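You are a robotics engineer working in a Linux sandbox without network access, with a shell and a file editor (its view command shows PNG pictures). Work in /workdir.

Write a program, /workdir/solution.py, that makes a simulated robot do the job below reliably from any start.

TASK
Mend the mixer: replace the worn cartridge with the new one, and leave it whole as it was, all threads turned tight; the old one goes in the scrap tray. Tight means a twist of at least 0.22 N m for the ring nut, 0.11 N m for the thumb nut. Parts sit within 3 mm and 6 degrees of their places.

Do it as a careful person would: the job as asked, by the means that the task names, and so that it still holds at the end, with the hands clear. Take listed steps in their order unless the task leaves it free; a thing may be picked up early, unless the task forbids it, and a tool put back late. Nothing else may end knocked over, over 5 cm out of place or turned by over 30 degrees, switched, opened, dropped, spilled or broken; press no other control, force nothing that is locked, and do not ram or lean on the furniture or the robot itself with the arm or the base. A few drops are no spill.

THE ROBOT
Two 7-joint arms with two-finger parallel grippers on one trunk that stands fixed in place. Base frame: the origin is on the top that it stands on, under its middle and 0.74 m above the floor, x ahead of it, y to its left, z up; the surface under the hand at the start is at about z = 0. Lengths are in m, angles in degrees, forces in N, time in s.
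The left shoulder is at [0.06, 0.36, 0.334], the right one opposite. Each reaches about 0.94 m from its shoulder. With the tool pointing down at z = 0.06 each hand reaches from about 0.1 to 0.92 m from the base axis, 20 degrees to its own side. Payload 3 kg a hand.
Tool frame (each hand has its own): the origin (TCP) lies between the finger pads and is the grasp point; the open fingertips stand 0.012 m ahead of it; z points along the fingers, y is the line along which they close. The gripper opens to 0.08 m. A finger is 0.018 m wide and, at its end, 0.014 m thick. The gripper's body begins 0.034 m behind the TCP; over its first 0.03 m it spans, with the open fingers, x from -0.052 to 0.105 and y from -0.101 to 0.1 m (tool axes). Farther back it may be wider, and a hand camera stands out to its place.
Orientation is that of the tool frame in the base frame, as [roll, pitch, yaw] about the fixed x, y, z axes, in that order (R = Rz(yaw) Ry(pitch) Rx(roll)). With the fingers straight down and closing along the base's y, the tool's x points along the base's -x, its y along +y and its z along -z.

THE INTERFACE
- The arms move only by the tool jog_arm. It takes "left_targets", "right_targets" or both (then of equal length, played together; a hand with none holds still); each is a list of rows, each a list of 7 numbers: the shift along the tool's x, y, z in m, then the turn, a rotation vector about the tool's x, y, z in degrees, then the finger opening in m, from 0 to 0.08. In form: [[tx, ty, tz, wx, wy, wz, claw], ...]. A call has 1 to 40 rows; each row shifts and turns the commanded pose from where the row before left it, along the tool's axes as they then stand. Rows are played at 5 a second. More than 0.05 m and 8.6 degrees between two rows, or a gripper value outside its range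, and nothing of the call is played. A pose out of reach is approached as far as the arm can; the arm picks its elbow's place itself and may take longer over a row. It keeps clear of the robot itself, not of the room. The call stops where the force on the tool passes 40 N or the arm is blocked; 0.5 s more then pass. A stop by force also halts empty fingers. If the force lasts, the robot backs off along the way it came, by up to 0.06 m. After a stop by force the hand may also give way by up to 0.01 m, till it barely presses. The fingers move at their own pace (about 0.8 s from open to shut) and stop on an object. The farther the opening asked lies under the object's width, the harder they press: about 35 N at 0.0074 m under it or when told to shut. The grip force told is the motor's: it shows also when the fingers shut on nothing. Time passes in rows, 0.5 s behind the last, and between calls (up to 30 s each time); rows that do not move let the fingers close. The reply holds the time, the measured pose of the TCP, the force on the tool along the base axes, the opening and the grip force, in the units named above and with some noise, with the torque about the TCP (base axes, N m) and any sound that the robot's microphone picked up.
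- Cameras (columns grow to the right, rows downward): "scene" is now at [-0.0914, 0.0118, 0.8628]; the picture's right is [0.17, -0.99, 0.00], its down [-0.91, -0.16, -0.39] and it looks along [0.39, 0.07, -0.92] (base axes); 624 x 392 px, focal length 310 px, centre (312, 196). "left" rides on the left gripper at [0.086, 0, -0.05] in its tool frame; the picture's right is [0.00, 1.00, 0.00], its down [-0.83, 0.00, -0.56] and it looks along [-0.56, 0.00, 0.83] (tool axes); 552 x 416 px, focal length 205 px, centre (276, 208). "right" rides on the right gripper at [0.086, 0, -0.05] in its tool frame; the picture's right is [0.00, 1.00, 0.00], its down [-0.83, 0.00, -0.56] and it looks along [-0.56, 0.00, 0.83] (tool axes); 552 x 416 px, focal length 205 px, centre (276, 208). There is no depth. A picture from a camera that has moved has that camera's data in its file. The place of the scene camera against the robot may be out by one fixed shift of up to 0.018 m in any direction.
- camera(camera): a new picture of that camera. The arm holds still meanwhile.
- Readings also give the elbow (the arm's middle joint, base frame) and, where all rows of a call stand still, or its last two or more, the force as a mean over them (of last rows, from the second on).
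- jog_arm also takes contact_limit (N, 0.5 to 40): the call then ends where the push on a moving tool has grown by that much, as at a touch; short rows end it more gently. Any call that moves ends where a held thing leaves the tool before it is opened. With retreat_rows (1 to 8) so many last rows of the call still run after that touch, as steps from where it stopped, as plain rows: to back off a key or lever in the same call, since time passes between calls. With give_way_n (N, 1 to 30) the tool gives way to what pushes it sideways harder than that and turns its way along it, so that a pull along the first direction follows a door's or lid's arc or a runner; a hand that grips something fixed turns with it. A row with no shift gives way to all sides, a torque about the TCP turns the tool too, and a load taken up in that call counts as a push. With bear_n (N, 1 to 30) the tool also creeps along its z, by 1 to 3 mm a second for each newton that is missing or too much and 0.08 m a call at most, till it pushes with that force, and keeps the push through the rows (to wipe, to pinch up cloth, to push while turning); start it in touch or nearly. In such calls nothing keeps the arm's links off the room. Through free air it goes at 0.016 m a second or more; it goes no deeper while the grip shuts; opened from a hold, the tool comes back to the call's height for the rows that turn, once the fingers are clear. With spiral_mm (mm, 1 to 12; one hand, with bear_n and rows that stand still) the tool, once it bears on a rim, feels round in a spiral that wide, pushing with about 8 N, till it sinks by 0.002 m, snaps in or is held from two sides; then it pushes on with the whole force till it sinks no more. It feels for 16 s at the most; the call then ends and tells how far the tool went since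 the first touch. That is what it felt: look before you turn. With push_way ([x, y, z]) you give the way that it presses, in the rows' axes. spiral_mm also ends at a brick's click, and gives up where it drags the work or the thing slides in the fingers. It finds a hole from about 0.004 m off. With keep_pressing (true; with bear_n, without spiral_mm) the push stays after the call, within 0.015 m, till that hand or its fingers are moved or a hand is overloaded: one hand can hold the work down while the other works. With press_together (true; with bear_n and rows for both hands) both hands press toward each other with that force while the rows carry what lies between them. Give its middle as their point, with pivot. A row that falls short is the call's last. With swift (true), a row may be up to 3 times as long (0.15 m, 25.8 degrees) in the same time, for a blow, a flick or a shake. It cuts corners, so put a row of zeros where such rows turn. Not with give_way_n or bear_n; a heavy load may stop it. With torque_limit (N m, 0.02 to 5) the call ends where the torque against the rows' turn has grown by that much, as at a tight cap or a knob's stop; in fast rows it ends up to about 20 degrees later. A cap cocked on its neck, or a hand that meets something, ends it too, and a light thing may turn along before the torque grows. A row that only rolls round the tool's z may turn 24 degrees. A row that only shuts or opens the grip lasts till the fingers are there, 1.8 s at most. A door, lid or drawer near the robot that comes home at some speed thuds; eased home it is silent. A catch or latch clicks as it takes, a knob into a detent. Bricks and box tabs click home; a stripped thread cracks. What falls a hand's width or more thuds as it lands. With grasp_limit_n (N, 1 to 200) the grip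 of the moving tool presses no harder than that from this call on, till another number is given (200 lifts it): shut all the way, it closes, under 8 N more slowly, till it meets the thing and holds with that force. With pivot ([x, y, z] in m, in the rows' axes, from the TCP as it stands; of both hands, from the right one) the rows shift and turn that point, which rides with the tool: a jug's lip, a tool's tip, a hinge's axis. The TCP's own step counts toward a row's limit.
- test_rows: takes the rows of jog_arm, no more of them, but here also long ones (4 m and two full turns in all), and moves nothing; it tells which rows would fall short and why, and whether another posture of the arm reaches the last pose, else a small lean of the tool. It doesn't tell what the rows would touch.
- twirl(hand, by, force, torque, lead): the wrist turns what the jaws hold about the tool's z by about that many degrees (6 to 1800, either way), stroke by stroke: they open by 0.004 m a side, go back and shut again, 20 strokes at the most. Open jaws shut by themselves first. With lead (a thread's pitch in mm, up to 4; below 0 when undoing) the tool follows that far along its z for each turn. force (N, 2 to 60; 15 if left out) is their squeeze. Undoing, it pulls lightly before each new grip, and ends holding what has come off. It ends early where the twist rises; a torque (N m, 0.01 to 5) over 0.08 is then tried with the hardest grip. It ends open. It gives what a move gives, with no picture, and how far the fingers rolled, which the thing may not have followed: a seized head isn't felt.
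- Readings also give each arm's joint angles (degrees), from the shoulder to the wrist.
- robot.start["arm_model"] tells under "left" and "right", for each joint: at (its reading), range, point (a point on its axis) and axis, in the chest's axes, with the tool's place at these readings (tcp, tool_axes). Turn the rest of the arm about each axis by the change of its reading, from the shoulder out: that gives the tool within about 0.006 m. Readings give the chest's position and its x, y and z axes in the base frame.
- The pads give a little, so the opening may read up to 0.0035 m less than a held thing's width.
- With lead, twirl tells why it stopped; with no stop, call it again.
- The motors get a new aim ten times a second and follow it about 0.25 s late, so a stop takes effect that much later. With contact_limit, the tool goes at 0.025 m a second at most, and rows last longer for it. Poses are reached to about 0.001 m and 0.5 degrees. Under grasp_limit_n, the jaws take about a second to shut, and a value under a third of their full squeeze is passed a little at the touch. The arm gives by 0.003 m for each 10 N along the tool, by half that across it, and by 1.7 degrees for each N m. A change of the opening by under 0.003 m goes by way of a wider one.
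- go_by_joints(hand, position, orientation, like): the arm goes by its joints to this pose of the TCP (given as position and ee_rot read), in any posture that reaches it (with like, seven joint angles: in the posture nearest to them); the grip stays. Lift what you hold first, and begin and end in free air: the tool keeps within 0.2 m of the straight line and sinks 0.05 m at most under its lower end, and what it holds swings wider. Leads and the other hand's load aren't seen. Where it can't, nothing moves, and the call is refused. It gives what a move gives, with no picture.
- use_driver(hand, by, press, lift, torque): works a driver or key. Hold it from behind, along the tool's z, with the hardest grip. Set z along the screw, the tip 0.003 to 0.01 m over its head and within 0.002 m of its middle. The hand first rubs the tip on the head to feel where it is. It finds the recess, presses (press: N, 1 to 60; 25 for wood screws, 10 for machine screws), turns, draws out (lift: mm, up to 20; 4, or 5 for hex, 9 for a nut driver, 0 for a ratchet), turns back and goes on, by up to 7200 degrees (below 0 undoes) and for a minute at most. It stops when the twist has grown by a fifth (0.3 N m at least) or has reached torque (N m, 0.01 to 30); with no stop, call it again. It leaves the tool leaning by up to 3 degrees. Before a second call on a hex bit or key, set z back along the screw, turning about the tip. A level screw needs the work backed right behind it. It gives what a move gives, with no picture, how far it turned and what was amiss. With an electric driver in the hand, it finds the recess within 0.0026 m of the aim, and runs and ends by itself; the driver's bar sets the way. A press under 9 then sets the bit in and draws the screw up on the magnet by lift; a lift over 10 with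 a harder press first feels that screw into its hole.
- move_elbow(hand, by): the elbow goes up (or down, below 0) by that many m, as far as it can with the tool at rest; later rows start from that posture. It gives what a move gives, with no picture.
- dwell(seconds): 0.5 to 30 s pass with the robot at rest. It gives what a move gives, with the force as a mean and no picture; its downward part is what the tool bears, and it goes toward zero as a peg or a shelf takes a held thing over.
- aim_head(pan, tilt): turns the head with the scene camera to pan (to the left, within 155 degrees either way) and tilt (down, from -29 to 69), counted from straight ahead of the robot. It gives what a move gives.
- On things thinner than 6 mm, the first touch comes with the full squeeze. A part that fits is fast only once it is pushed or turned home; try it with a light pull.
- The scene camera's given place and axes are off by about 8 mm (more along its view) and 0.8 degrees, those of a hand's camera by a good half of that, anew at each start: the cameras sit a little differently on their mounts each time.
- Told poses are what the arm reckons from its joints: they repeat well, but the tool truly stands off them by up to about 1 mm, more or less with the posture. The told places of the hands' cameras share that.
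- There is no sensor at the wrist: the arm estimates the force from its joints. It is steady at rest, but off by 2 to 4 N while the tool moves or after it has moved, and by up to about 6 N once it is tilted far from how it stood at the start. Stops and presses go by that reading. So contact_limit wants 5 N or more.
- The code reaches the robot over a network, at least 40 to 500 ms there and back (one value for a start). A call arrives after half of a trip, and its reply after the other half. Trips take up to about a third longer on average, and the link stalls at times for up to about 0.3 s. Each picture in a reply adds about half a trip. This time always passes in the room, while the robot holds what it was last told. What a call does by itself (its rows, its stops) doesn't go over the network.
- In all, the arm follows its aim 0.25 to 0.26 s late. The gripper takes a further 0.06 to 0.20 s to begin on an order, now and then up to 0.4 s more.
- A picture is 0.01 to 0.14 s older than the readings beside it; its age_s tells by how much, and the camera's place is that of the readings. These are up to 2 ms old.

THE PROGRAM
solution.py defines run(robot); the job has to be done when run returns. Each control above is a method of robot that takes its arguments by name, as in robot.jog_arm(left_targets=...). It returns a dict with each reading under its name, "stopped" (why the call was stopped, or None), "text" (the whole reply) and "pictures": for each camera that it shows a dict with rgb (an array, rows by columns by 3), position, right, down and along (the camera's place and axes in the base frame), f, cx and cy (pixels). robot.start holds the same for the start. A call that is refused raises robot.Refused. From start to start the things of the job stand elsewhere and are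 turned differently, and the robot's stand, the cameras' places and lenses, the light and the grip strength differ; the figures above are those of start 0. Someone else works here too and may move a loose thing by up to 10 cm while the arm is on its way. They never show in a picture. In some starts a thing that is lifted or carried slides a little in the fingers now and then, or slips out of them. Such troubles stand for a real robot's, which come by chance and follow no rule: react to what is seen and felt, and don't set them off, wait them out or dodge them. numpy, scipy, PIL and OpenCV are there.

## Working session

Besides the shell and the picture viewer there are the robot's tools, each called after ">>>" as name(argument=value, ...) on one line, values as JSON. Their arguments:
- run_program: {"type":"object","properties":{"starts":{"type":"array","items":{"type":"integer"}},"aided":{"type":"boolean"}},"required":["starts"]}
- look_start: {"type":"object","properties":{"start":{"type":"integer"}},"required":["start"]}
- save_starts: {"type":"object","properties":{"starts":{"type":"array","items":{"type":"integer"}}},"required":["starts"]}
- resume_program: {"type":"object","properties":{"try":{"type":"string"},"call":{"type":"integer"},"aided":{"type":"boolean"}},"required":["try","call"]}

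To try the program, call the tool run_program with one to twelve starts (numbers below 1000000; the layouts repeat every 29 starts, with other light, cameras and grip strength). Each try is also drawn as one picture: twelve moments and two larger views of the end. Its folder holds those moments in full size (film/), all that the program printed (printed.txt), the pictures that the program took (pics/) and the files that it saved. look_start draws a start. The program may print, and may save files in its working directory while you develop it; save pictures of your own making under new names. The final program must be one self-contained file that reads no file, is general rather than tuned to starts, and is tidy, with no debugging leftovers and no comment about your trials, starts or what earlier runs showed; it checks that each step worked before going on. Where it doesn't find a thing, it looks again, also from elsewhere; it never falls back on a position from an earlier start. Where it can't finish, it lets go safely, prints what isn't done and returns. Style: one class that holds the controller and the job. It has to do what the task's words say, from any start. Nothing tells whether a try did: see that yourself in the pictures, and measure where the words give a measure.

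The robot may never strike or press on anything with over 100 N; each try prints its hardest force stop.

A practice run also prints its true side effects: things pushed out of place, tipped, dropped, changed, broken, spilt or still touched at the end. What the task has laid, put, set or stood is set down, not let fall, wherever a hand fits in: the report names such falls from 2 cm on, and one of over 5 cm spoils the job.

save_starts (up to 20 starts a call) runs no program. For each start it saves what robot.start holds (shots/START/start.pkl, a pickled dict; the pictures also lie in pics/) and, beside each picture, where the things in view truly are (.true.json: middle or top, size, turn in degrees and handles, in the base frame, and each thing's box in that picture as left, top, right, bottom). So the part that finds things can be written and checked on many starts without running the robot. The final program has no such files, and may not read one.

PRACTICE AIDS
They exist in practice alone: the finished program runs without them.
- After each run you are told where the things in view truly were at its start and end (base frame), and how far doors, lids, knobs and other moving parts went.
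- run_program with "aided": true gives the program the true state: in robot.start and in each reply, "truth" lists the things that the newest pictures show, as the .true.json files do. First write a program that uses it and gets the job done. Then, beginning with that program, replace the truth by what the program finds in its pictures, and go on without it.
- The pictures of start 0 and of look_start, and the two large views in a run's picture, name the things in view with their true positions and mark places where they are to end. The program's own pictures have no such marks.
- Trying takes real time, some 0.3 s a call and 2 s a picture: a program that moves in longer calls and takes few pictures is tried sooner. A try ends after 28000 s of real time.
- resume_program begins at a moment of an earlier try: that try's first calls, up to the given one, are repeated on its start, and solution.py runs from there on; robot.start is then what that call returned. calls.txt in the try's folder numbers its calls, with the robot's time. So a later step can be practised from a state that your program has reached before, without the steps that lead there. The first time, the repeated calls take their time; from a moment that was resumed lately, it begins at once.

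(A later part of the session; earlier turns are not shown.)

```bash
cd /workdir/dev; cat job2.py; cat job3.py
```

```text
    # The eye

    def look(self):
        picture = self.robot.camera(camera='right')['pictures']['right']
        R, p = self.tool()
        hand = fingers(self.now['right_finger_gap']) + ([points(self.held, *self.grip)] if self.held else [])
        return {**remounted(analyse(picture), self.mount), 'hand': [piece @ R.T + p for piece in hand]}

    def uncluttered(self, view, name):
        known = {other: points(other, *pose) for other, pose in self.others(name).items() if other not in self.unsure}
        outlines = [known.pop(flat) for flat in (PLATE, TRAY) if flat in known]
        return masked(view, view['hand'] + list(known.values()), outlines)

    def hidden(self, eye, point):
        ray = np.linspace(eye, point, 80)[:-2]
        return (self.relief[0][cells(ray)] > ray[:, 2] + 0.002).any()

    def look_at(self, name, point, height, yaw):
        """Looks down at the point from about that height and yaw, where nothing else hides it."""
        self.chart(self.others(name))
        distance = apart(point, SHOULDER)
        place = point + unit((point - SHOULDER) * [1, 1, 0]) * (np.clip(distance, 0.38, 0.74) - distance)
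        outline, stands = self.outline(self.claw), []
        for turn, back in itertools.product(windings(place, self.yaw + np.arange(0, 360, 30)), (0, 0.06)):
            pose = np.r_[place[:2] - back * spin(Z, turn)[:2, 0], height, turn, 0]
            lift = max(self.sunk(pose, outline)[-1] + 0.014, 0)
            blocked = self.hidden(pose[:3] + lift * Z + frame(pose) @ CAMERA, point)
            stands.append((abs(wrapped(turn - yaw)) / 1000 + back + lift + 5 * strain(pose) + blocked, raised(pose, lift)))
        self.travel([pose for _, pose in sorted(stands, key=lambda stand: stand[0])])
        return self.look()

    def on_mixer(self, p):
        return apart(p, self.axis) < 0.02 and p[2] > 0.06

    def worth(self, name, hit):
        """The score of a hit, scaled so that 1 counts as found; on the mixer much of a part is hidden."""
        return hit[0] / SURE[name] * (1.5 if self.on_mixer(hit[2]) else 1)

    def recheck(self, name, view, worth=0.7):
        """Whether the thing shows where it is thought to be; its pose is then corrected."""
        hit = refine([view], SHAPES[name], *self.things[name], 0.005, turns=[Z] * (name in (HANDLE, TRAY)))
        if self.worth(name, hit) > worth:
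            self.things[name] = hit[1:]
        return self.worth(name, hit) > worth

    def refresh(self, view):
        """Follows the loose things that someone has moved; returns whether there was one."""
        self.chart(self.things)
        changed = False
        for name, (R, p) in list(self.things.items()):
            top = np.r_[middle(name, R, p)[:2], points(name, R, p)[:, 2].max()]
            if name not in SURE or name == LEAFLET or name in self.unsure or self.on_mixer(p) or lean(R) > 8:
                continue
            if not shows(view, top) or self.hidden(view['eye'], top) or self.recheck(name, view, 0.6):
                continue
            level = [T for T in rests(name) if lean(T) < 1]
            hits = search(self.uncluttered(view, name), SHAPES[name], level, top, 0.12, self.floor)
            if hits and self.worth(name, hits[0]) > 0.9:
                self.things[name], changed = hits[0][1:], True
        return changed

    def candidates(self, name, view, centre, reach):
        """Poses in which the thing may show, on the table or on the mixer: best first."""
        self.chart(self.others(name))
        hits = search(self.uncluttered(view, name), SHAPES[name], rests(name), centre, reach, self.floor, keep=12)
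        if name in SEAT and apart(centre, self.axis) < reach and shows(view, self.axis + 0.14 * Z):
            places = self.axis + np.arange(SEAT[name], 0.18, 0.002)[:, None] * Z
            _, R, p = ranked(sweep(view, SHAPES[name], R, places) for R in rests(name) if lean(R) < 1)[0]
            hits.append(refine([view], SHAPES[name], R, p, 0.003, LEVEL, LEVEL))
        return sorted(hits, key=lambda hit: -self.worth(name, hit))

    def examine(self, name, R, p):
        """Looks closely from two sides and returns whether the thing is there; its pose is then noted."""
        self.things[name], centre = (R, p), middle(name, R, p)
        height = 0.21 if name == TRAY or self.on_mixer(p) else 0.11
        views = [self.look_at(name, centre, height, self.pose()[3] + turn) for turn in (0, 120)]
        hits = [hit for view in views for hit in self.candidates(name, view, centre, 0.03)[:4]]
        hits = [refine(views, SHAPES[name], R, p, 0.004, LEVEL, LEVEL, 8) for _, R, p in hits]
        best = max(hits, key=lambda hit: self.worth(name, hit), default=None)
        if best is None or self.worth(name, best) < 1:
            return False
        _, R, p = best
        if lean(R) < 6 and abs(p[2] - self.floor(p[None])[0]) < 0.003:
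            _, R, p = refine(views, SHAPES[name], spin(Z, heading(R[:, 0])), np.r_[p[:2], self.floor(p[None])], 0.002)
        self.things[name] = R, p
        self.unsure.discard(name)
        return True

    def locate(self, name):
        """Finds a thing where it was, else round there, else anywhere on the table."""
        guess, yaw = middle(name, *self.things[name]) + 0.01 * Z, self.pose()[3]
        looks = [(guess, 0.22, 0, 0.16), (guess, 0.24, 180, 0.2), (guess, 0.3, 90, 0.28), (guess, 0.3, -90, 0.28)]
        table = [np.array([x, y, 0.02]) for x in (0.2, 0.45) for y in (-0.45, -0.15, 0.15, 0.4)]
        looks += [(place, 0.3, turn, 0.24) for turn in (0, 180) for place in sorted(table, key=lambda q: apart(q, guess))]
        refuted = []
        for centre, height, turn, reach in looks:
            view = self.look_at(name, centre, height, yaw + turn)
            if name not in self.unsure and self.recheck(name, view):
                self.refresh(view)
                return
            self.unsure.add(name)
            for hit in self.candidates(name, view, centre, reach):
                place = middle(name, *hit[1:])
                if self.worth(name, hit) > 0.65 and all(np.linalg.norm(place - other) > 0.025 for other in refuted):
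                    if self.examine(name, *hit[1:]):
                        return
                    refuted.append(place)
                    break
        raise RuntimeError(f'the {name} is nowhere to be seen')

    def find_mixer(self, view):
        """Poses of the whole mixer under each thing that looks like its thumb nut."""
        near = np.array(list(itertools.product((-0.004, 0, 0.004), (-0.004, 0, 0.004), [-SEAT[NUT]])))
        shape, hits = MIXER[MIXER[:, 12] != GREY], []
        for _, _, p in search(view, SHAPES[NUT], [LEVEL], 0.35 * X, 0.4, lambda places: 0 * places[:, 0] + SEAT[NUT], 5):
            _, R, p = ranked(sweep(view, shape, spin(Z, yaw), p + near) for yaw in range(0, 360, 6))[0]
            hits.append(refine([view], shape, R, p, 0.006, turns=[Z], swing=3))
        return hits

    def find(self, name, views, centre, reach):
        """The hit for a thing that the views agree on best."""
        self.chart(self.others(name))
        hits = [hit for view in views for hit in search(view, SHAPES[name], rests(name), centre, reach, self.floor, 5)[:2]]
        support = [sum(refine([view], SHAPES[name], R, p, 0.008)[0] for view in views if shows(view, middle(name, R, p)))
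                   for _, R, p in hits]
        return hits[int(np.argmax(support))] if hits else (0, LEVEL, centre)

    def place_mixer(self, axis, yaw):
        self.axis, self.yaw = np.r_[axis[:2], 0], yaw
        for name in (PLATE, BODY, SPOUT, WORN, RING, DOME, HANDLE, NUT):
            self.things[name] = spin(Z, yaw), self.axis + SEAT.get(name, 0) * Z

    def calibrate(self, views):
        """Finds the mixer's axis and the camera's true mount together, from views all round the mixer."""
        targets = ((HEAD, np.array([[0, 0.015, 0.17], [0, -0.015, 0.17], [-0.03, 0, 0.165], [0.01, 0, 0.175]]), 1.0),
                   (SHAPES[PLATE], np.array(list(itertools.product((-0.04, 0.04), (-0.05, 0.05), [0.012]))), 0.7))

        def errors(x, marks):
            placed = [(view, corners @ spin(Z, x[9]).T + [*x[7:9], 0], *rest) for view, corners, *rest in marks]
            misses = [weight * (project(remounted(view, x[:7]), corners) - pixels) for view, corners, pixels, weight in placed]
            return np.r_[np.ravel(misses), x[:7] / np.repeat([0.01, 0.02], [3, 4])]

        x = np.r_[np.zeros(7), self.axis[:2], self.yaw]
        for span in (0.02, 0.005, 0.002, 0.002):
            marks = []
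            for view, (shape, corners, weight) in itertools.product(views, targets):
                trial, edges = remounted(view, x[:7]), shape[shape[:, 12] < PLAIN]
                score, R, p = refine([trial], edges, spin(Z, x[9]), np.r_[x[7:9], 0], span, turns=[Z], swing=1.5)
                if score > 0.2:
                    marks.append((view, corners, project(trial, corners @ R.T + p), weight))
            x = least_squares(errors, x, loss='cauchy', f_scale=0.7, x_scale=[0.01] * 9 + [0.6], args=(marks,)).x
        if len(marks) < 9 or np.median(np.abs(errors(x, marks))) > 0.6:
            raise RuntimeError('the views of the mixer do not agree')
        self.mount = x[:7]
        self.place_mixer(x[7:9], x[9])

    def survey(self):
        """Finds the mixer, the leaflet behind it, the tray and the new cartridge."""
        self.mount, self.fixed[:], views, hits = np.zeros(7), 0, [], []
        for xs, ys, height in ROBOT:
            self.wall_off(xs, ys, height)
        self.rise(0.36)
        for stand in OVERVIEW:
            self.follow(list(np.linspace(self.pose(), stand, 4)[1:]))
            views.append(self.look())
            hits = ranked(hits + self.find_mixer(views[-1]))
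            if len(views) >= 3 and hits and hits[0][0] > 0.22:
                break
        if not hits:
            raise RuntimeError('the mixer is nowhere to be seen')
        self.place_mixer(hits[0][2], heading(hits[0][1][:, 0]))
        self.things[LEAFLET] = self.find(LEAFLET, views, self.axis + 0.24 * X, 0.28)[1:]
        self.wall_off((max(points(LEAFLET, *self.things[LEAFLET])[:, 0].max() + 0.04, self.axis[0] + 0.2), 1), (-1, 1), 1)
        for turn, height in ((180, 0.27), (180, 0.21), (90, 0.21), (0, 0.21), (0, 0.27)):
            views.append(self.look_at(None, self.axis + 0.19 * Z, height, self.yaw + turn))
        self.calibrate(views)
        views = [remounted(view, self.mount) for view in views]
        for name in (TRAY, NEW):
            hit = self.find(name, [self.uncluttered(view, name) for view in views[:4]], 0.35 * X, 0.44)
            self.things[name] = hit[1:]
            if self.worth(name, hit) < 0.75:
                self.locate(name)

    # The hand

    def close_on(self, name):
        self.jaws(0)
        self.gap = self.now['right_finger_gap']
        if abs(self.gap - WIDTH[name]) > 0.003:
            self.unsure.add(name)
            raise RuntimeError(f'the fingers did not meet the {name}')
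        (R, p), (T, q) = self.tool(), self.things.pop(name)
        self.held, self.grip = name, (R.T @ T, R.T @ (q - p) * [1, 0, 1])

    def load(self):
        """The pose of the part in the hand."""
        R, p = self.tool()
        return R @ self.grip[0], p + R @ self.grip[1]

    def forget(self):
        """Notes that the part is no longer in the hand, and returns its name."""
        name, self.things[self.held], self.held = self.held, self.load(), None
        return name

    def open_for(self, name):
        self.opening = max(WIDTH[name], 0.014) + 0.02
        self.jaws(self.opening)

    def feel_down(self, to, force, beyond=0.0):
        """Lowers the hand gently to that height, or so much beyond it, and returns how far above it it came to bear."""
        for _ in range(2):
            self.rise(to - beyond, 0.0025, contact_limit=force)
            if self.tool()[1][2] < to + 0.003:
                break
        return self.tool()[1][2] - to

    def grips(self, name):
        """Ways to take a loose part, best first: (pose, the tilt to set it down with, or None if it is fit for use)."""
        R, p = self.things[name]
        self.chart(self.others(name))
        along = heading(R[:, 0] if name == HANDLE else R[:, 2])
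        yaws = (along, along + 180) if name == HANDLE or 8 < lean(R) < 172 else range(0, 360, 10)
        outline, found = self.outline(self.opening), []
        for yaw, tilt in itertools.product(windings(p, yaws), TILTS):
            pose = np.r_[p + HOLD[name] * R[:, 2], yaw, tilt]
            x, _, z = frame([0, 0, 0, yaw, 0]).T @ R[:, 2]
            needed = 0 if name == WORN else wrapped(180 - heading([z, x]))
            if abs(needed) > 140:
                needed = 90 if tilt < 0 else -90
            then = np.clip(tilt + needed, min(TILTS), max(TILTS))
            then, cost = (then, 1) if abs(tilt + needed - then) < 15 else (tilt, 2)
            if tilt == 0 and lean(R) < 6 or name == WORN:
                then, cost = None, 0
            if tilt or lean(R) > 6:
                centre = pose[:3] if name in (WORN, NEW) else p + SHAPES[name][:, 2].max() / 2 * R[:, 2]
                pose[:3] = centre - 0.006 * frame(pose)[:, 2]
            lift = max(self.sunk(pose, outline)[1] + 0.002, 0)
            if lift < 0.007 and ((points(name, R, p) - pose[:3]) @ frame(pose)[:, 2]).min() > -0.03:
                pose = raised(pose, lift)
                cost += 2 * strain(pose) - 4 * self.clearance(pose, outline) + abs(tilt) / 500 + abs(yaw - self.yaw) / 1e4
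                found.append((cost, pose, then))
        return [way[1:] for way in sorted(found, key=lambda way: way[0])]

    def pick(self, name):
        """Takes a loose part up; returns the tilt to set it down with, or None if it is fit for use."""
        self.open_for(name)
        ways = self.grips(name)
        short = max(points(name, *self.things[name])[:, 2].max() - HOLD[name] + 0.035, 0.045)
        pose, then = ways[self.travel([pose for pose, _ in ways], short)]
        R, p = self.things[name]
        if not self.recheck(name, self.look(), 1 if then is None else 0.8):
            self.unsure.add(name)
            raise RuntimeError(f'the {name} is no longer where it was')
        T, q = self.things[name]
        pose = np.r_[q + T @ R.T @ (pose[:3] - p), pose[3] + heading((T @ R.T)[:, 0]), pose[4]]
        self.follow([raised(pose, short)])
        if self.feel_down(pose[2], 8) > 0.004:
            self.unsure.add(name)
            raise RuntimeError(f'something is in the way of the {name}')
        self.close_on(name)
        self.rise(pose[2] + 0.04)
        return then

    def spots(self, tilt):
        """Poses in which to set the held part down, best first: the worn cartridge in the tray, others on the table."""
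        R, p = self.things[TRAY]
        if self.held == WORN:
            self.chart(self.things)
            places = [p + R @ [x, y, 0.005] for x, y in itertools.product((-0.025, 0, 0.025), repeat=2)]
            tilts, target = TILTS, p
        else:
            self.chart({**self.things, WORN: (R, p)} if self.on_mixer(self.things[WORN][1]) else self.things)
            places = [np.array([x, y, 0]) for x, y in itertools.product(np.arange(0.16, 0.62, 0.03), np.arange(-0.5, 0.4, 0.03))]
            places = [place for place in places if 0.4 < apart(place, SHOULDER) < 0.7]
            tilts, target = [tilt], self.axis
        outline, now, found = self.outline(self.opening), self.pose(), []
        for place, slant in itertools.product(places, tilts):
            height = place[2] + 0.001 - (outline @ frame([0, 0, 0, 0, slant])[2]).min()
            for yaw in windings(place, range(0, 360, 30)):
                pose = np.r_[place[:2], height, yaw, slant]
                room = self.clearance(pose, outline)
                cost = 0.3 * apart(place, target) + 0.1 * abs(apart(place, SHOULDER) - 0.48) + 2 * strain(pose) - 4 * room
                found += [(cost + abs(slant - now[4]) / 330 + abs(yaw - now[3]) / 1e4, pose)] * int(room > 0)
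        return [pose for _, pose in sorted(found, key=lambda spot: spot[0])]

    def set_down(self, tilt=0):
        name = self.held
        for _ in range(4):
            if name == WORN and TRAY in self.unsure:
                self.locate(TRAY)
            spots = self.spots(tilt)
            pose = spots[self.travel(spots, 0.045)]
            view = self.look()
            if name == WORN and not self.recheck(TRAY, view, 0.6):
                self.unsure.add(TRAY)
            elif not self.refresh(view):
                break
        self.rise(pose[2] + 0.012)
        if self.feel_down(pose[2], 5, 0.01) > 0.009:
            raise RuntimeError(f'something is in the way under the {name}')
        R, p = self.things[self.forget()]
        self.open_for(name)
        self.rise(pose[2] + 0.045)
        self.follow([raised(pose, 0.045)])
        self.things[name] = spin(Z, heading(R[:, 0])), np.r_[p[:2], 0.004 * (name == WORN)]
        if lean(R) > 6 or not self.recheck(name, self.look()):
            self.unsure.add(name)
            self.locate(name)

    # The mixer

    def over_mixer(self, height, yaw):
        return [np.r_[self.axis[:2], height, turn, 0] for turn in windings(self.axis, (yaw, yaw + 180))]

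    def twirl(self, **arguments):
        stop = self.call('twirl', hand='right', **arguments)
        self.claw = 0.0 if 'still held' in stop else min(self.now['right_finger_gap'], 0.08)
        return stop

    def take_off(self, name):
        R, p = self.things[name]
        self.open_for(name)
        height = max(p[2] + HOLD[name], LOWEST)
        goals = self.over_mixer(height, heading(R[:, 0]) if name == HANDLE else self.yaw)
        pose = goals[self.travel(goals, 0.21 - height)]
        self.follow([raised(pose, 0.008)])
        if self.feel_down(height, 8) > 0.004:
            self.unsure.add(name)
            raise RuntimeError(f'something is in the way of the {name}')
        if name in THREADS:
            for _ in range(4):
                if 'come off' in self.twirl(by=-840, force=30, lead=-THREADS[name][0]):
                    break
                self.follow([np.r_[pose[:3], self.pose()[3:]]])
            else:
                self.unsure.add(name)
                raise RuntimeError(f'the {name} does not come off its thread')
        self.things[name] = spin(Z, heading(R[:, 0])), self.tool()[1] - HOLD[name] * Z
        self.close_on(name)
        top = SOCKET_TOP if name in (WORN, NEW) else STEM_TOP
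        if self.rise(self.tool()[1][2] + 0.008, 0.002) or self.rise(top + HOLD[name] + 0.018, 0.01):
            raise RuntimeError(f'the {name} sticks')

    def put_on(self, name):
        """Lowers the held part onto the mixer until it is home, or rests on the start of its thread."""
        top = SOCKET_TOP if name == NEW else STEM_TOP
        goals = self.over_mixer(top + self.grip[1][2] + 0.012, self.yaw)
        if name == HANDLE:
            turn = heading(self.load()[0][:, 0]) - self.pose()[3]
            goals = [goal for goal in goals if abs(wrapped(goal[3] + turn - self.yaw)) < 90]
        pose = goals[self.travel(goals)]
        score, R, p = refine([self.look()], SHAPES[name], *self.load(), 0.008, [Z], [Z] * (name == HANDLE), 8)
        if score < 0.12:
            raise RuntimeError(f'the {name} does not sit right in the fingers')
        home = self.tool()[1][2] - p[2] + SEAT[name] + (0.003 * THREADS[name][0] if name in THREADS else 0)
        if name == HANDLE:
            self.follow([pose + [0, 0, 0, wrapped(self.yaw - heading(R[:, 0])), 0]])
        for slack in (0.0025, 0.0035, 0.0035, 0.0035):
            self.rise(home - 0.004, 0.003, contact_limit=7)
            if self.tool()[1][2] < home + slack:
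                break
            self.play([np.zeros(6)] * 5, bear_n=10, spiral_mm=3)
        else:
            raise RuntimeError(f'the {name} does not go home')
        if name not in THREADS:
            self.rise(self.tool()[1][2] - 0.004, 0.002)
            self.rise(self.tool()[1][2] + 0.004)
        self.things[self.forget()] = spin(Z, self.yaw), self.axis + SEAT[name] * Z

    def tighten(self, name):
        """Turns the nut until it resists, and proves that with a slow turn in the hardest grip."""
        pitch, force, torque = THREADS[name]
        if name == RING:
            self.open_for(name)
            self.follow([np.r_[self.axis[:2], LOWEST, self.pose()[3], 0]])
            pitch = 0.2  # the palm has no room to follow the ring down
        for _ in range(4):
            if self.twirl(by=900, force=force, torque=torque, lead=pitch):
                self.jaws(0)
                proved = 'torque grew' in self.play([[0, 0, 0, 0, 0, 1.5]] * 15, torque_limit=torque)
                self.open_for(name)
                if proved:
                    return
        raise RuntimeError(f'the {name} does not get tight')

    def seated(self, name):
        """Whether the part shows in its place on the mixer, from one side or another."""
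        R, p = spin(Z, self.yaw), self.axis + SEAT[name] * Z
        for turn in (0, 90, 180):
            view = self.look_at(None, self.axis + 0.19 * Z, 0.21, self.yaw + turn)
            score, T, q = refine([view], SHAPES[name], R, p, 0.008, [Z], [Z] * (name == HANDLE))
            if score > 0.17 and abs(q[2] - p[2]) < 0.0028 and abs(heading((T @ R.T)[:, 0])) < 4:
                return True
        return False

    # The job

    def in_tray(self):
        R, p = self.things[TRAY]
        return (np.abs((points(WORN, *self.things[WORN]) - p) @ R) < [0.062, 0.072, 0.09]).all()

    def remove(self, name):
        if name in self.unsure:
            self.locate(name)
        if self.on_mixer(self.things[name][1]):
            if name == WORN:
                self.locate(TRAY)
            self.take_off(name)
            self.set_down()

    def scrap(self):
        for name in (TRAY, WORN):
            self.locate(name)
        if not self.in_tray():
            self.pick(WORN)
            self.set_down()
        if not self.in_tray():
            raise RuntimeError('the worn cartridge is not in the tray')

    def fetch(self, name):
        """Takes the part upright into the hand; one that lies otherwise is first turned over or brought nearer."""
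        self.locate(name)
        for _ in range(5):
            if self.on_mixer(self.things[name][1]):
                return self.take_off(name)
            tilt = self.pick(name)
            if tilt is None:
                return None
            self.set_down(tilt)
        raise RuntimeError(f'the {name} does not stay upright')

    def install(self, name):
        self.fetch(name)
        self.put_on(name)
        self.unsure.add(name)
        if name in THREADS:
            self.tighten(name)
        self.open_for(name)
        if not self.seated(name):
            raise RuntimeError(f'the {name} is not in its place')
        self.unsure.discard(name)

    def free_hand(self):
        """Sets down what the hand holds, or lets go of what it has met."""
        if self.held:
            self.set_down(0 if lean(self.grip[0]) > 165 else self.pose()[4])
        else:
            self.jaws(max(self.opening, self.claw))

    def insist(self, step, *arguments):
        for attempt in range(TRIES):
            try:
                if attempt:
                    self.free_hand()
                return step(*arguments)
            except RuntimeError as trouble:
                print(f'Trouble: {trouble}.')
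        raise RuntimeError(f'{TRIES} attempts failed')

    def stow_left_arm(self):
        self.call('go_by_joints', hand='left', position=[0.36, 0.56, 0.52], orientation=[180, 0, 180],
                  like=[0, -30, -35, 125, -20, 85, -25])

    def withdraw(self):
        """Leaves the hand empty and well above the work."""
        try:
            self.free_hand()
            if self.axis is not None:
                self.travel(self.over_mixer(0.34, self.yaw))
        except RuntimeError as trouble:
            print(f'Trouble: {trouble}.')
            if self.held:
                self.forget()
                self.rise(0, 0.005, contact_limit=6)
            self.jaws(self.opening)
            self.rise(0.34)

    def run(self):
        steps = [('clear the left arm', self.stow_left_arm), ('find the things', self.survey)]
        steps += [(f'take off the {name}', self.remove, name) for name in (NUT, HANDLE, DOME, RING, WORN)]
        steps += [(f'fit the {name}', self.install, name) for name in (NEW, RING, DOME, HANDLE, NUT)]
        steps += [('leave the worn cartridge in the tray', self.scrap)]
        try:
            while steps:
                self.insist(*steps[0][1:])
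                steps.pop(0)
            print('The mixer is mended.')
        except RuntimeError as trouble:
            print(f'Giving up: {trouble}. Not done: {"; ".join(step[0] for step in steps)}.')
        self.withdraw()


def run(robot):
    Mender(robot).run()
```

```bash
cd /workdir/dev; cat see.py; cat devtail.py; cat build.sh; cat data.py
```

```text
import itertools

import cv2
import numpy as np
from scipy.optimize import least_squares
from scipy.spatial.transform import Rotation

X, Y, Z = LEVEL = np.eye(3)

# A shape is an array of small pieces: point, tangent, the normals of the faces on both sides, kind.
# A piece is an edge (SMOOTH shows only against the background, SHARP always) or a patch of paint.
HIDDEN, SMOOTH, SHARP, HOLE, PLAIN, DARK, RED, BLUE, BRASS, RUST, WHITE, GREY = range(-1, 11)
PAINTS = {  # bounds on log brightness, log red/green and log blue/green, less the picture's median
    DARK: ([-9, -0.15, -0.15], [-0.3, 0.12, 0.15]),
    RED: ([-9, 0.4, -0.25], [9, 9, 9]),
    BLUE: ([-9, -9, 0.12], [9, -0.02, 9]),
    BRASS: ([-9, 0.05, -9], [9, 9, -0.38]),
    RUST: ([-9, 0.07, -0.45], [9, 0.6, -0.1]),
    WHITE: ([0.1, -0.15, -0.2], [9, 0.15, 0.15]),
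    GREY: ([-0.75, -0.15, -0.25], [9, 0.15, 0.12]),
}


def unit(vectors):
    return vectors / (np.linalg.norm(vectors, axis=-1, keepdims=True) + 1e-12)


def spin(axis, degrees):
    return Rotation.from_rotvec(np.multiply(axis, degrees), degrees=True).as_matrix()


def solid(profile, aspect=1.0, power=2, n=32, pitch=4):
    """The shape that a profile sweeps; its rows are (radius, height, edge, paint above) in mm."""
    rows = [profile[0]]
    for a, b in zip(profile, profile[1:]):
        k = int(np.hypot(b[0] - a[0], b[1] - a[1]) / pitch) + 1
        rows += [(*q, HIDDEN, a[3]) for q in np.linspace(a[:2], b[:2], k + 1)[1:-1]] + [b]
    r, z, edge, paint = np.array(rows, float).T
    t = np.arange(n) * 2 * np.pi / n
    outline = np.c_[np.cos(t), np.sin(t)]
    outline *= [1, aspect] / np.linalg.norm(outline, power, axis=1)[:, None]
    v = np.dstack([r[:, None, None] * outline, np.tile(z[:, None], n)]) / 1000
    w = np.roll(v, -1, 1)
    face = unit(np.cross(w[1:] - v[:-1], v[1:] - w[:-1]))
    groups = [((v + w)[1:-1] / 2, (w - v)[1:-1], face[:-1], face[1:], edge[1:-1]),
              ((v[1:] + v[:-1]) / 2, v[1:] - v[:-1], face, np.roll(face, 1, 1),
               np.where(np.diff(z) > 0, SMOOTH, HIDDEN)),
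              (((v + w)[1:] + (v + w)[:-1]) / 4, 0 * face, face, face, paint[:-1])]
    return np.vstack([np.dstack([*g[:4], np.tile(g[4][:, None], n)])[g[4] != HIDDEN].reshape(-1, 13) for g in groups])


def moved(shape, R=LEVEL, p=(0, 0, 0)):
    out = np.c_[(shape[:, :12].reshape(-1, 3) @ R.T).reshape(-1, 12), shape[:, 12]]
    out[:, :3] += p
    return out


def cartridge(body, plastic):
    return solid([(0, 0, HIDDEN, plastic), (12.3, 0, SHARP, plastic), (12.3, 5.4, SHARP, body), (12.3, 32.1, SHARP, body),
                  (9.3, 32.1, HIDDEN, plastic), (9.3, 40.8, SHARP, PLAIN), (3.7, 40.8, HIDDEN, BRASS),
                  (3.7, 68.6, SMOOTH, BRASS), (2.8, 78.6, SMOOTH, PLAIN), (0, 78.6, HIDDEN, PLAIN)], n=24)


def blade(width, thickness, length, height, slope):
    """The lever or the spout: a flat bar that rises along -x."""
    r = thickness / 2
    bar = solid([(r, 19, HIDDEN, GREY), (0.93 * r, 0.88 * length, SMOOTH, GREY), (0.55 * r, length, SMOOTH, PLAIN),
                 (0, length, HIDDEN, PLAIN)], width / thickness, 3, n=24)
    return moved(bar, spin(Y, slope - 90), height / 1000 * Z)


def dot(y, paint):
    return moved(solid([(4, 22.1, HIDDEN, PLAIN), (2.9, 22.1, HOLE, paint), (0, 22.1, HIDDEN, PLAIN)], n=12), p=y * Y)


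NUT, HANDLE, DOME, RING = 'thumb nut', 'handle', 'dome cover', 'ring nut'
WORN, NEW, TRAY, LEAFLET = 'worn cartridge', 'new cartridge', 'scrap tray', 'leaflet'
PLATE, BODY, SPOUT = 'plate', 'body', 'spout'
SHAPES = {
    NUT: solid([(0, 0, HIDDEN, BRASS), (3.8, 0, HOLE, DARK), (12, 0, SMOOTH, DARK), (12.3, 12.1, SMOOTH, DARK),
                (10.3, 16.2, SMOOTH, DARK), (0, 16.2, HIDDEN, PLAIN)]),
    HANDLE: np.vstack([
        solid([(0, 0, HIDDEN, PLAIN), (4.2, 0, SHARP, GREY), (20, 0, SHARP, GREY), (20, 17.5, SMOOTH, GREY),
               (19.5, 22.1, SMOOTH, GREY), (4.2, 22.1, SHARP, PLAIN), (0, 22.1, HIDDEN, PLAIN)]),
        dot(0.0152, RED), dot(-0.0152, BLUE), blade(24.9, 12.2, 88, 13.6, 5)]),
    DOME: solid([(0, 1.2, HIDDEN, PLAIN), (21.2, 1.2, HOLE, GREY), (24.2, 0, SHARP, GREY), (23.7, 27.3, SMOOTH, GREY),
                 (22.1, 31, SMOOTH, GREY), (14.8, 34.7, SMOOTH, GREY), (10.6, 35.2, HOLE, PLAIN), (0, 35.2, HIDDEN, PLAIN)]),
    RING: solid([(0, 1.2, HIDDEN, PLAIN), (16.4, 1.2, HOLE, BRASS), (20.2, 0, SHARP, BRASS), (20.3, 23.7, SMOOTH, BRASS),
                 (19.9, 24.2, SHARP, BRASS), (9.5, 24.2, HOLE, PLAIN), (0, 24.2, HIDDEN, PLAIN)]),
    WORN: cartridge(RUST, RUST),
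    NEW: cartridge(BLUE, PLAIN),
    PLATE: solid([(0, 0, HIDDEN, PLAIN), (54.6, 0, SMOOTH, PLAIN), (54.6, 12.3, SHARP, PLAIN), (0, 12.3, HIDDEN, PLAIN)],
                 1.28, 60, n=96),
    BODY: solid([(27, 12, HIDDEN, PLAIN), (23, 22, HIDDEN, PLAIN), (23, 105, HIDDEN, PLAIN), (16, 105, HIDDEN, PLAIN),
                 (16, 117, HIDDEN, PLAIN), (0, 117, HIDDEN, PLAIN)]),
    SPOUT: blade(32, 12, 123, 70.3, 8),
    TRAY: solid([(0, 0, HIDDEN, PLAIN), (61, 0, SMOOTH, RED), (64.3, 28.5, SMOOTH, RED), (60, 28.5, HIDDEN, RED),
                 (58, 4, HIDDEN, RED), (0, 4, HIDDEN, PLAIN)], 1.155, 16, n=64, pitch=12),
    LEAFLET: moved(solid([(0, 0, HIDDEN, PLAIN), (151, 0, SMOOTH, PLAIN), (151, 1, SHARP, WHITE), (0, 1, HIDDEN, PLAIN)],
                         1.39, 60, n=128, pitch=20), spin(Y, -62.3), [-0.0225, 0, 0.136]),
}


def analyse(picture):
    """The picture with its maps: direction and strength of edges (sharp and blurred), and each paint."""
    rgb = picture['rgb'].astype(np.float32)
    root = cv2.GaussianBlur(2 * np.sqrt(rgb / np.median(rgb) + 0.02), (0, 0), 0.8)
    gx, gy = (cv2.Sobel(root, -1, *d, scale=1 / 8) for d in ((1, 0), (0, 1)))
    xx, yy, xy = (gx * gx).mean(2), (gy * gy).mean(2), (gx * gy).mean(2)
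    edges = np.dstack([xx - yy, 2 * xy]) / (cv2.dilate(xx + yy, np.ones((3, 3))) + 0.02 ** 2)[..., None]
    log = np.log(cv2.GaussianBlur(rgb, (0, 0), 0.7) + 10)
    colour = np.dstack([log.mean(2), log[..., 0] - log[..., 1], log[..., 2] - log[..., 1]])
    colour -= np.median(colour[::4, ::4], (0, 1))
    paints = {paint: np.clip(np.minimum(colour - low, high - colour).min(2) / 0.1 + 0.5, 0, 1).astype(np.float32)
              for paint, (low, high) in PAINTS.items()}
    return {'edges': edges, 'blurred': cv2.GaussianBlur(edges, (0, 0), 1.5), 'paints': paints,
            'eye': np.array(picture['position']), 'axes': np.array([picture[k] for k in ('right', 'down', 'along')]).T,
            'f': picture['f'], 'centre': np.array([picture['cx'], picture['cy']])}


def remounted(view, mount):
    """The view with its camera shifted, turned and zoomed by the seven numbers of mount."""
    return {**view, 'eye': view['eye'] + view['axes'] @ mount[:3], 'f': view['f'] * (1 + mount[6]),
            'axes': view['axes'] @ Rotation.from_rotvec(mount[3:6]).as_matrix()}


def project(view, points):
    q = (points - view['eye']) @ view['axes']
    return q[..., :2] / np.maximum(q[..., 2:], 0.005) * view['f'] + view['centre']


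def shows(view, point, share=0.9):
    """Whether the point lies within that share of the picture."""
    return np.abs(project(view, point) / view['centre'] - 1).max() < share


def sample(image, pixels):
    return cv2.remap(image, pixels.astype(np.float32), None, cv2.INTER_LINEAR)


def facing(view, shape, R, p):
    """The edges and the patches of a shape that show from the camera, turned by R."""
    ray = unit((view['eye'] - p) @ R - shape[:, :3])
    a, b = (np.einsum('ij,ij->i', shape[:, i:i + 3], ray) for i in (6, 9))
    kind = shape[:, 12]
    edges = np.where(kind == HOLE, a > 0.25, (a * b < 0) | (a > 0) & (kind == SHARP))
    return moved(shape[edges], R), moved(shape[(a > 0) & (kind > PLAIN)], R)


def edge_fit(view, edges, places, layer='edges', sectors=6):
    """How well the picture's edges run along the shape's on all its sides, for each place."""
    a, b = (project(view, places.mean(0) + edges[:, :3] + half * edges[:, 3:6]) for half in (-0.5, 0.5))
    tx, ty = unit(b - a).T
    m = sample(view[layer], project(view, places[:, None] + edges[:, :3]))
    along = np.maximum(m[..., 0] * (ty * ty - tx * tx) - m[..., 1] * 2 * tx * ty, -0.1)
    weight = np.linalg.norm(b - a, axis=1) * np.where(edges[:, 12] == HOLE, 2, 1) + 1e-9
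    order = np.argsort(np.arctan2(*(a - a.mean(0)).T))
    share = weight[order] * sectors / weight.sum()
    members = (np.cumsum(share) - share / 2).astype(int)[:, None] == np.arange(sectors)
    sides = along[:, order] @ (members * share[:, None])
    return np.sqrt(np.maximum(sides, 0) + 0.02).mean(1) ** 2 - 0.02


def paint_fit(view, patches, places):
    """The share of the shape's patches that show their paint, for each place."""
    patches = patches[::len(patches) // 40 + 1 | 1]
    pixels = project(view, places[:, None] + patches[:, :3])
    hits = [sample(view['paints'][paint], pixels[:, patches[:, 12] == paint]) for paint in np.unique(patches[:, 12])]
    return np.hstack(hits).mean(1) if hits else np.ones(len(places))


def refine(views, shape, R, p, span, shifts=(X, Y), turns=(), swing=5):
    """The best pose within span along the shifts and some swing degrees round the turns: (score, R, p)."""
    middle = shape[:, :3].mean(0)
    pixel = min(np.linalg.norm(p + R @ middle - view['eye']) / view['f'] for view in views)
    count = int(np.clip(span / pixel, 3, 30))
    for _ in range(7):
        steps = np.linspace(-span, span, 2 * count + 1)
        grid = np.array(list(itertools.product(steps, repeat=len(shifts)))) @ np.array(shifts)
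        turned = [R] + [spin(axis, angle) @ R for axis in turns for angle in (-swing, swing)]
        poses = [(T, p + (R - T) @ middle) for T in turned]
        fits = [sum(edge_fit(view, facing(view, shape, T, q)[0], q + grid) for view in views) for T, q in poses]
        best = int(np.argmax([fit.max() for fit in fits]))
        R, p = poses[best][0], poses[best][1] + grid[fits[best].argmax()]
        span, count, swing = 0.6 * min(span, 3.3 * pixel), 2, 0.6 * swing
    paint = np.mean([paint_fit(view, facing(view, shape, R, p)[1], p[None]) for view in views])
    return fits[best].max() / len(views) * paint, R, p


def masked(view, solids, outlines):
    """The view without the edges of known things: all within the hull of solids, the hull alone of outlines."""
    keep = np.ones(view['edges'].shape[:2], np.uint8)
    for number, points in enumerate(solids + outlines):
        points = points[(points - view['eye']) @ view['axes'][:, 2] > 0.02]
        if len(points):
            hull = cv2.convexHull(project(view, points).round().astype(np.int32))
            cv2.polylines(keep, [hull], True, 0, 5)
            if number < len(solids):
                cv2.fillConvexPoly(keep, hull, 0)
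    edges = view['edges'] * keep[..., None]
    return {**view, 'edges': edges, 'blurred': cv2.GaussianBlur(edges, (0, 0), 1.5)}


def sweep(view, shape, R, places):
    """The best of the places for the shape turned by R: (rough score, R, p)."""
    edges, patches = facing(view, shape, R, places[len(places) // 2])
    paint = paint_fit(view, patches, places)
    likely = paint > 0.3
    if not likely.any():
        return 0, R, places[0]
    fit = edge_fit(view, edges[::len(edges) // 100 + 1], places[likely], 'blurred') * paint[likely]
    return fit.max(), R, places[likely][fit.argmax()]


def ranked(hits):
    return sorted(hits, key=lambda hit: -hit[0])


def search(view, shape, rests, centre, reach, floor, keep=8, tile=0.08):
    """Poses of the shape within reach of centre, turned like one of rests and lying on floor(places): best first."""
    found = []
    count = int(np.ceil(2 * reach / tile))
    half = reach / count
    offsets = [-np.r_[R[:2] @ shape[:, :3].mean(0), (shape[:, :3] @ R[2]).min()] for R in rests]
    for shift in itertools.product(np.linspace(half - reach, reach - half, count), repeat=2):
        middle = np.r_[centre[:2] + shift, 0]
        middle[2] = np.nan_to_num(floor(middle[None])[0])
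        step = 2.5 * np.linalg.norm(middle - view['eye']) / view['f']
        steps = np.linspace(-half, half, int(2 * half / step) + 2)
        grid = middle + np.array(list(itertools.product(steps, steps, [0])))
        grid[:, 2] = floor(grid)
        grid = grid[np.isfinite(grid[:, 2])]
        if len(grid) and shows(view, middle, 1.25):
            found += [(*sweep(view, shape, R, grid + offset), step) for R, offset in zip(rests, offsets)]
    return ranked(refine([view], shape, R, p, step, turns=[Z] * (len(rests) > 2))
                  for score, R, p, step in ranked(found)[:keep] if score > 0)


import builtins, pickle, time, traceback, functools
np.set_printoptions(precision=4, suppress=True, linewidth=200)
_log = open('log.txt', 'w')
def log(*a): builtins.print(*a, file=_log, flush=True)
def print(*a): builtins.print(*a); log('PRINT', *a)
_TN = {NUT: 'thumb nut', HANDLE: 'mixer handle', DOME: 'dome cover', RING: 'ring nut', WORN: 'worn cartridge', NEW: 'new cartridge', TRAY: 'scrap', LEAFLET: 'leaflet'}
def _fmt(v):
    if isinstance(v, dict): return 'view'
    if isinstance(v, (list, tuple)):
        if len(v) == 3 and isinstance(v[1], np.ndarray) and v[1].shape == (3, 3): return '(%.2f lean %.0f %s)' % (v[0], lean(v[1]), v[2].round(4))
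        return '[%d: %s]' % (len(v), ' '.join(_fmt(q) for q in v[:2]))
    if isinstance(v, np.ndarray): return 'lean %.0f' % lean(v) if v.shape == (3, 3) else str(v.round(4))
    if isinstance(v, float): return '%.4f' % v
    return str(v)[:110]
class Dev(Mender):
    depth = 0; n = 0; truth = {}; label = ''
    def call(self, control, **a):
        try: return super().call(control, **a)
        finally:
            l = self.now; self.calls = getattr(self, 'calls', 0) + 1
            for t in l.get('truth') or []: self.truth[t['name']] = t
            extra = {k: v for k, v in a.items() if k not in ('right_targets', 'hand', 'like')}
            if extra or l['stopped'] or l.get('heard'):
                t = self.truth.get(_TN.get(self.held)); rel = ''
                if t and l.get('truth'): rel = 'TRUE rel %s tilt %s yaw %s' % (((np.array(t['centre']) - self.tool()[1]) * 1000).round(1), t['tilt'], t['yaw'])
                log('  ' * self.depth + f"> {control} {extra} t={l['time_s']} {self.pose().round(4)} F={l['right_force']} gap={l['right_finger_gap']} {l.get('fingers rolled', '')} {rel} {l.get('heard') or ''} {(l['stopped'] or '').replace('the force on the tool changed by as much as was asked', 'TOUCH').split(';')[0][:140]}")
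    def look(self):
        camera = self.robot.camera
        def keep(**a):
            r = camera(**a); p = r['pictures']['right']; self.n += 1
            for t in r.get('truth') or []: self.truth[t['name']] = t
            d = {k: v for k, v in p.items() if k != 'rgb'}
            d.update(png=cv2.imencode('.png', p['rgb'][:, :, ::-1])[1], truth=r.get('truth'), held=self.held, read={k: v for k, v in self.now.items() if k not in ('pictures', 'text', 'truth')},
                     state={k: getattr(self, k) for k in ('mount', 'axis', 'yaw', 'things', 'unsure', 'held', 'grip', 'gap', 'claw', 'opening')})
            pickle.dump(d, open(f"v{self.n:03d}_{self.label}.pkl", 'wb')); log('  ' * self.depth + f'picture {self.n} at {self.pose().round(3)}')
            return r
        class Proxy:
            camera = staticmethod(keep)
        robot, self.robot = self.robot, Proxy
        try: return super().look()
        finally: self.robot = robot
    def reaches(self, way):
        ok = super().reaches(way)
        if not ok: log('  ' * self.depth + 'unreachable', way[-1].round(3))
        return ok
    def err(self, name):
        t = self.truth.get(_TN.get(name))
        if t is None or name not in self.things: return ''
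        R, p = self.things[name]; P = points(name, R, p); c = p + R @ ((SHAPES[name][:, :3].min(0) + SHAPES[name][:, :3].max(0)) / 2)
        return 'ERR %s tilt %s/%.0f' % (((c - np.array(t.get('centre', t.get('top')))) * 1000).round(1), t.get('tilt'), lean(R))
def _wrap(k):
    f = getattr(Mender, k)
    @functools.wraps(f)
    def g(self, *a, **kw):
        big = k in ('survey', 'remove', 'install', 'scrap', 'locate', 'examine', 'pick', 'set_down', 'take_off', 'put_on', 'tighten', 'seated', 'withdraw')
        old = self.label
        if big:
            log('  ' * self.depth + k, *map(_fmt, a), 't=%s' % self.now['time_s']); self.depth += 1
            self.label = k.replace('_', '') + '_' + str(a[0] if a and isinstance(a[0], str) else self.held).replace(' ', '')
        t0 = time.process_time()
        try:
            r = f(self, *a, **kw)
            name = a[0] if a and isinstance(a[0], str) else None
            if k != 'recheck' or not r or len(a) > 2 and a[2] != 0.6 or len(a) == 2:
                log('  ' * self.depth + '=', k, *([] if big else map(_fmt, a)), '->', _fmt(r), self.err(name) if k in ('recheck', 'examine', 'locate') else '', 'cpu %.1f' % (time.process_time() - t0))
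            return r
        finally:
            self.label = old
            if big: self.depth -= 1
    setattr(Dev, k, g)
for _k in 'survey remove install scrap locate examine pick set_down take_off put_on tighten seated withdraw recheck refresh candidates find calibrate grips spots feel_down'.split(): _wrap(_k)
_refine = refine
def refine(*a, **kw):
    r = _refine(*a, **kw)
    import sys
    if sys._getframe(1).f_code.co_name in ('put_on', 'seated', 'recheck'): log('        refine', _fmt(r), 'moved', ((r[2] - a[3]) * 1000).round(1), 'turn %.1f' % heading((r[1] @ a[2].T)[:, 0]))
    return r
def run(robot):
    j = Dev(robot)
    try: j.run()
    except Exception: print(traceback.format_exc())
    print('t', j.now['time_s'], 'pictures', j.n, 'cpu %.0f' % time.process_time())
#!/bin/bash
cd /workdir/dev; cat see.py job1.py job2.py job3.py > final.py
if [ "$1" = final ]; then cp final.py ../solution.py; else cat final.py devtail.py $1 > ../solution.py; fi
python -c "import ast;ast.parse(open('/workdir/solution.py').read())"; wc -l final.py
import pickle, glob, cv2, numpy as np, os
np.set_printoptions(precision=4, suppress=True, linewidth=200)
def load(f):
    d=pickle.load(open(f,'rb')); d['rgb']=cv2.imdecode(d['png'],1)[:,:,::-1].copy(); d['file']=f
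    d['label']=os.path.basename(f)[5:-4]
    return d
def tr(d,name):
    for t in d['truth'] or []:
        if t['name']==name: return t
def files(pat,run='02[23]_*'): return sorted(glob.glob(f'/workdir/runs/{run}/v*_{pat}.pkl'))
def sheet(imgs,cols,out='/workdir/pics/m1.png',scale=1,labels=None):
    h=max(i.shape[0] for i in imgs); w=max(i.shape[1] for i in imgs)
    rows=(len(imgs)+cols-1)//cols; S=np.zeros((rows*h,cols*w,3),np.uint8)
    for k,i in enumerate(imgs):
        if i.ndim==2: i=np.dstack([i]*3)
        S[k//cols*h:k//cols*h+i.shape[0],k%cols*w:k%cols*w+i.shape[1]]=i
    if scale!=1: S=cv2.resize(S,None,fx=scale,fy=scale,interpolation=cv2.INTER_CUBIC if scale>1 else cv2.INTER_AREA)
    if labels:
        for k,l in enumerate(labels): cv2.putText(S,str(l),(int(k%cols*w*scale)+2,int(k//cols*h*scale)+11),0,0.4,(255,255,0),1)
    cv2.imwrite(out,S[:,:,::-1])
def proj(d,P):
    q=np.asarray(P,float)-d['position']; z=q@d['along']
    return np.stack([d['cx']+d['f']*(q@d['right'])/z,d['cy']+d['f']*(q@d['down'])/z],-1)
def crop(d,P,w,h=None):
    h=h or w; u,v=proj(d,P)
    return cv2.getRectSubPix(d['rgb'],(w,h),(float(round(u)),float(round(v))))[::-1,::-1].copy()
```

```bash
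cd /workdir/runs; ls | tail -5; for d in 029_*; do echo $d; grep -n -A14 "^ *tighten" $d/log.txt | cut -c1-230; done; sed -n 1,200p /workdir/dev/v1.py | grep -n -i -A22 "def tighten\|def screw"
```

```text
028_start6
028_start7
028_start9
029_start0
029_start8
029_start0
204:  tighten ring nut t=539.8
205-    > twirl {'by': 900, 'force': 25, 'torque': 0.35, 'lead': 0.2} t=607.7 [ 0.3216  0.1301  0.1387 -0.9997  0.2   ] F=[2.0, -0.3, 1.6] gap=0.0606 900.0   
206-    > twirl {'by': 900, 'force': 25, 'torque': 0.35, 'lead': 0.2} t=687.3 [ 0.3217  0.1303  0.14   93.1     0.1   ] F=[1.0, -0.2, 1.3] gap=0.0606 809.0   
207-    > twirl {'by': 900, 'force': 25, 'torque': 0.35, 'lead': 0.2} t=749.9 [ 0.322   0.13    0.1408 94.7    -0.3   ] F=[1.1, -0.6, 1.1] gap=0.0585 409.0   
208-    > twirl {'by': 900, 'force': 25, 'torque': 0.35, 'lead': 0.2} t=762.6 [ 0.322   0.1304  0.1407 92.5    -0.4   ] F=[-0.1, -0.3, 1.4] gap=0.0585 2.0   the twist at the wrist rose to the torque asked for
209-    > jog_arm {'torque_limit': 0.35} t=765.4 [ 0.322   0.1304  0.1407 92.6    -0.4   ] F=[0.8, 0.3, 0.3] gap=0.0384    stopped in row 2 (right hand): the torque grew by the amount asked
210-    = tighten -> None  cpu 0.1
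211-  seated ring nut t=767.5
212-    picture 32 at [ 0.321  0.129  0.218 -0.101 -0.1  ]
213-        refine (0.34 lean 0 [0.3216 0.1294 0.1056]) moved [ 0.   0.  -1.9] turn -0.0
214-    = seated -> True  cpu 0.2
215-  = install -> None  cpu 3.2
216-install dome cover t=773.2
217-  locate dome cover t=773.2
218-    picture 33 at [ 0.401 -0.081  0.22  -0.1   -0.   ]
--
295:  tighten thumb nut t=892.5
296-    > twirl {'by': 900, 'force': 20, 'torque': 0.18, 'lead': 1.0} t=952.4 [ 0.3217  0.1302  0.179  -0.4017 -0.2   ] F=[0.8, 0.4, 1.4] gap=0.0378 900.0   
297-    > twirl {'by': 900, 'force': 20, 'torque': 0.18, 'lead': 1.0} t=976.9 [ 0.3218  0.13    0.1788 61.9     0.4   ] F=[0.2, 0.0, 1.3] gap=0.0378 162.0   the twist at the wrist rose to the torque asked for
298-    > jog_arm {'torque_limit': 0.18} t=979.2 [ 0.3218  0.1301  0.1788 61.6     0.4   ] F=[0.6, 0.2, 1.3] gap=0.0237    stopped in row 2 (right hand): the torque grew by the amount asked
299-    = tighten -> None  cpu 0.0
300-  seated thumb nut t=981.1
301-    picture 44 at [ 0.322  0.13   0.232 -0.1   -0.   ]
302-        refine (0.66 lean 0 [0.3216 0.1294 0.1646]) moved [ 0.   0.  -0.4] turn -0.0
303-    = seated -> True  cpu 0.2
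304-  = install -> None  cpu 0.8
305-scrap t=984.5
306-  locate scrap tray t=984.5
307-    picture 45 at [ 0.318 -0.081  0.22   0.     0.   ]
308-        refine (0.57 lean 0 [ 0.2684 -0.1326  0.    ]) moved [-3.  -1.9  0. ] turn 0.2
309-    = recheck scrap tray view -> True ERR [ 4.4  2.4 10.2] tilt None/0 cpu 0.0
029_start8
187:  tighten ring nut t=567.4
188-    > twirl {'by': 900, 'force': 25, 'torque': 0.35, 'lead': 0.2} t=644.5 [0.3714 0.0797 0.1382 0.3014 0.4   ] F=[-0.3, -1.3, 0.4] gap=0.0605 900.0   
189-    > twirl {'by': 900, 'force': 25, 'torque': 0.35, 'lead': 0.2} t=691.2 [ 0.3711  0.0795  0.1385 37.9986  0.4   ] F=[0.1, 0.7, -0.3] gap=0.0607 365.0   the twist at the wrist rose to the torque asked for
190-    > jog_arm {'torque_limit': 0.35} t=695.1 [ 0.3712  0.0795  0.1384 37.5986  0.4   ] F=[-0.2, 0.3, 0.2] gap=0.0394    stopped in row 2 (right hand): the torque grew by the amount asked
191-    = tighten -> None  cpu 0.1
192-  seated ring nut t=697.6
193-    picture 30 at [ 0.372  0.08   0.222  0.2   -0.1  ]
194-        refine (0.34 lean 0 [0.3722 0.0803 0.105 ]) moved [ 0.   0.  -2.5] turn -0.0
195-    = seated -> True  cpu 0.1
196-  = install -> None  cpu 0.9
197-install dome cover t=701.5
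198-  locate dome cover t=701.5
199-    picture 31 at [0.46  0.191 0.22  0.7   0.   ]
200-        refine (0.43 lean 0 [0.4591 0.1898 0.    ]) moved [-1.4 -0.5  0. ] turn 0.0
201-    = recheck dome cover view -> True ERR [-0.9 -0.2 -0.4] tilt 0/0 cpu 0.0
--
274:  tighten thumb nut t=841.9
275-    > twirl {'by': 900, 'force': 20, 'torque': 0.18, 'lead': 1.0} t=904.0 [0.3713 0.0798 0.1797 0.0939 0.5   ] F=[0.4, -1.7, 2.3] gap=0.0384 900.0   
276-    > twirl {'by': 900, 'force': 20, 'torque': 0.18, 'lead': 1.0} t=930.0 [ 0.3716  0.0804  0.1784 44.3021 -0.3   ] F=[-1.6, -0.1, 0.1] gap=0.0389 172.0   the twist at the wrist rose to the torque asked for
277-    > jog_arm {'torque_limit': 0.18} t=933.1 [ 0.3716  0.0804  0.1784 43.7021 -0.4   ] F=[-2.0, -1.1, 0.1] gap=0.0236    stopped in row 3 (right hand): the torque grew by the amount asked
278-    = tighten -> None  cpu 0.0
279-  seated thumb nut t=935.9
280-    picture 42 at [ 0.373  0.08   0.232  0.599 -0.2  ]
281-        refine (0.62 lean 0 [0.3722 0.0803 0.1647]) moved [ 0.   0.  -0.3] turn -0.0
282-    = seated -> True  cpu 0.2
283-  = install -> None  cpu 0.8
284-scrap t=939.5
285-  locate scrap tray t=939.5
286-    picture 43 at [ 0.242 -0.027  0.22   0.501 -0.1  ]
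287-        refine (0.40 lean 0 [ 0.1763 -0.1461  0.    ]) moved [0.1 2.1 0. ] turn -0.6
288-    = recheck scrap tray view -> True ERR [ 0.3  0.9 10.2] tilt None/0 cpu 0.0
```

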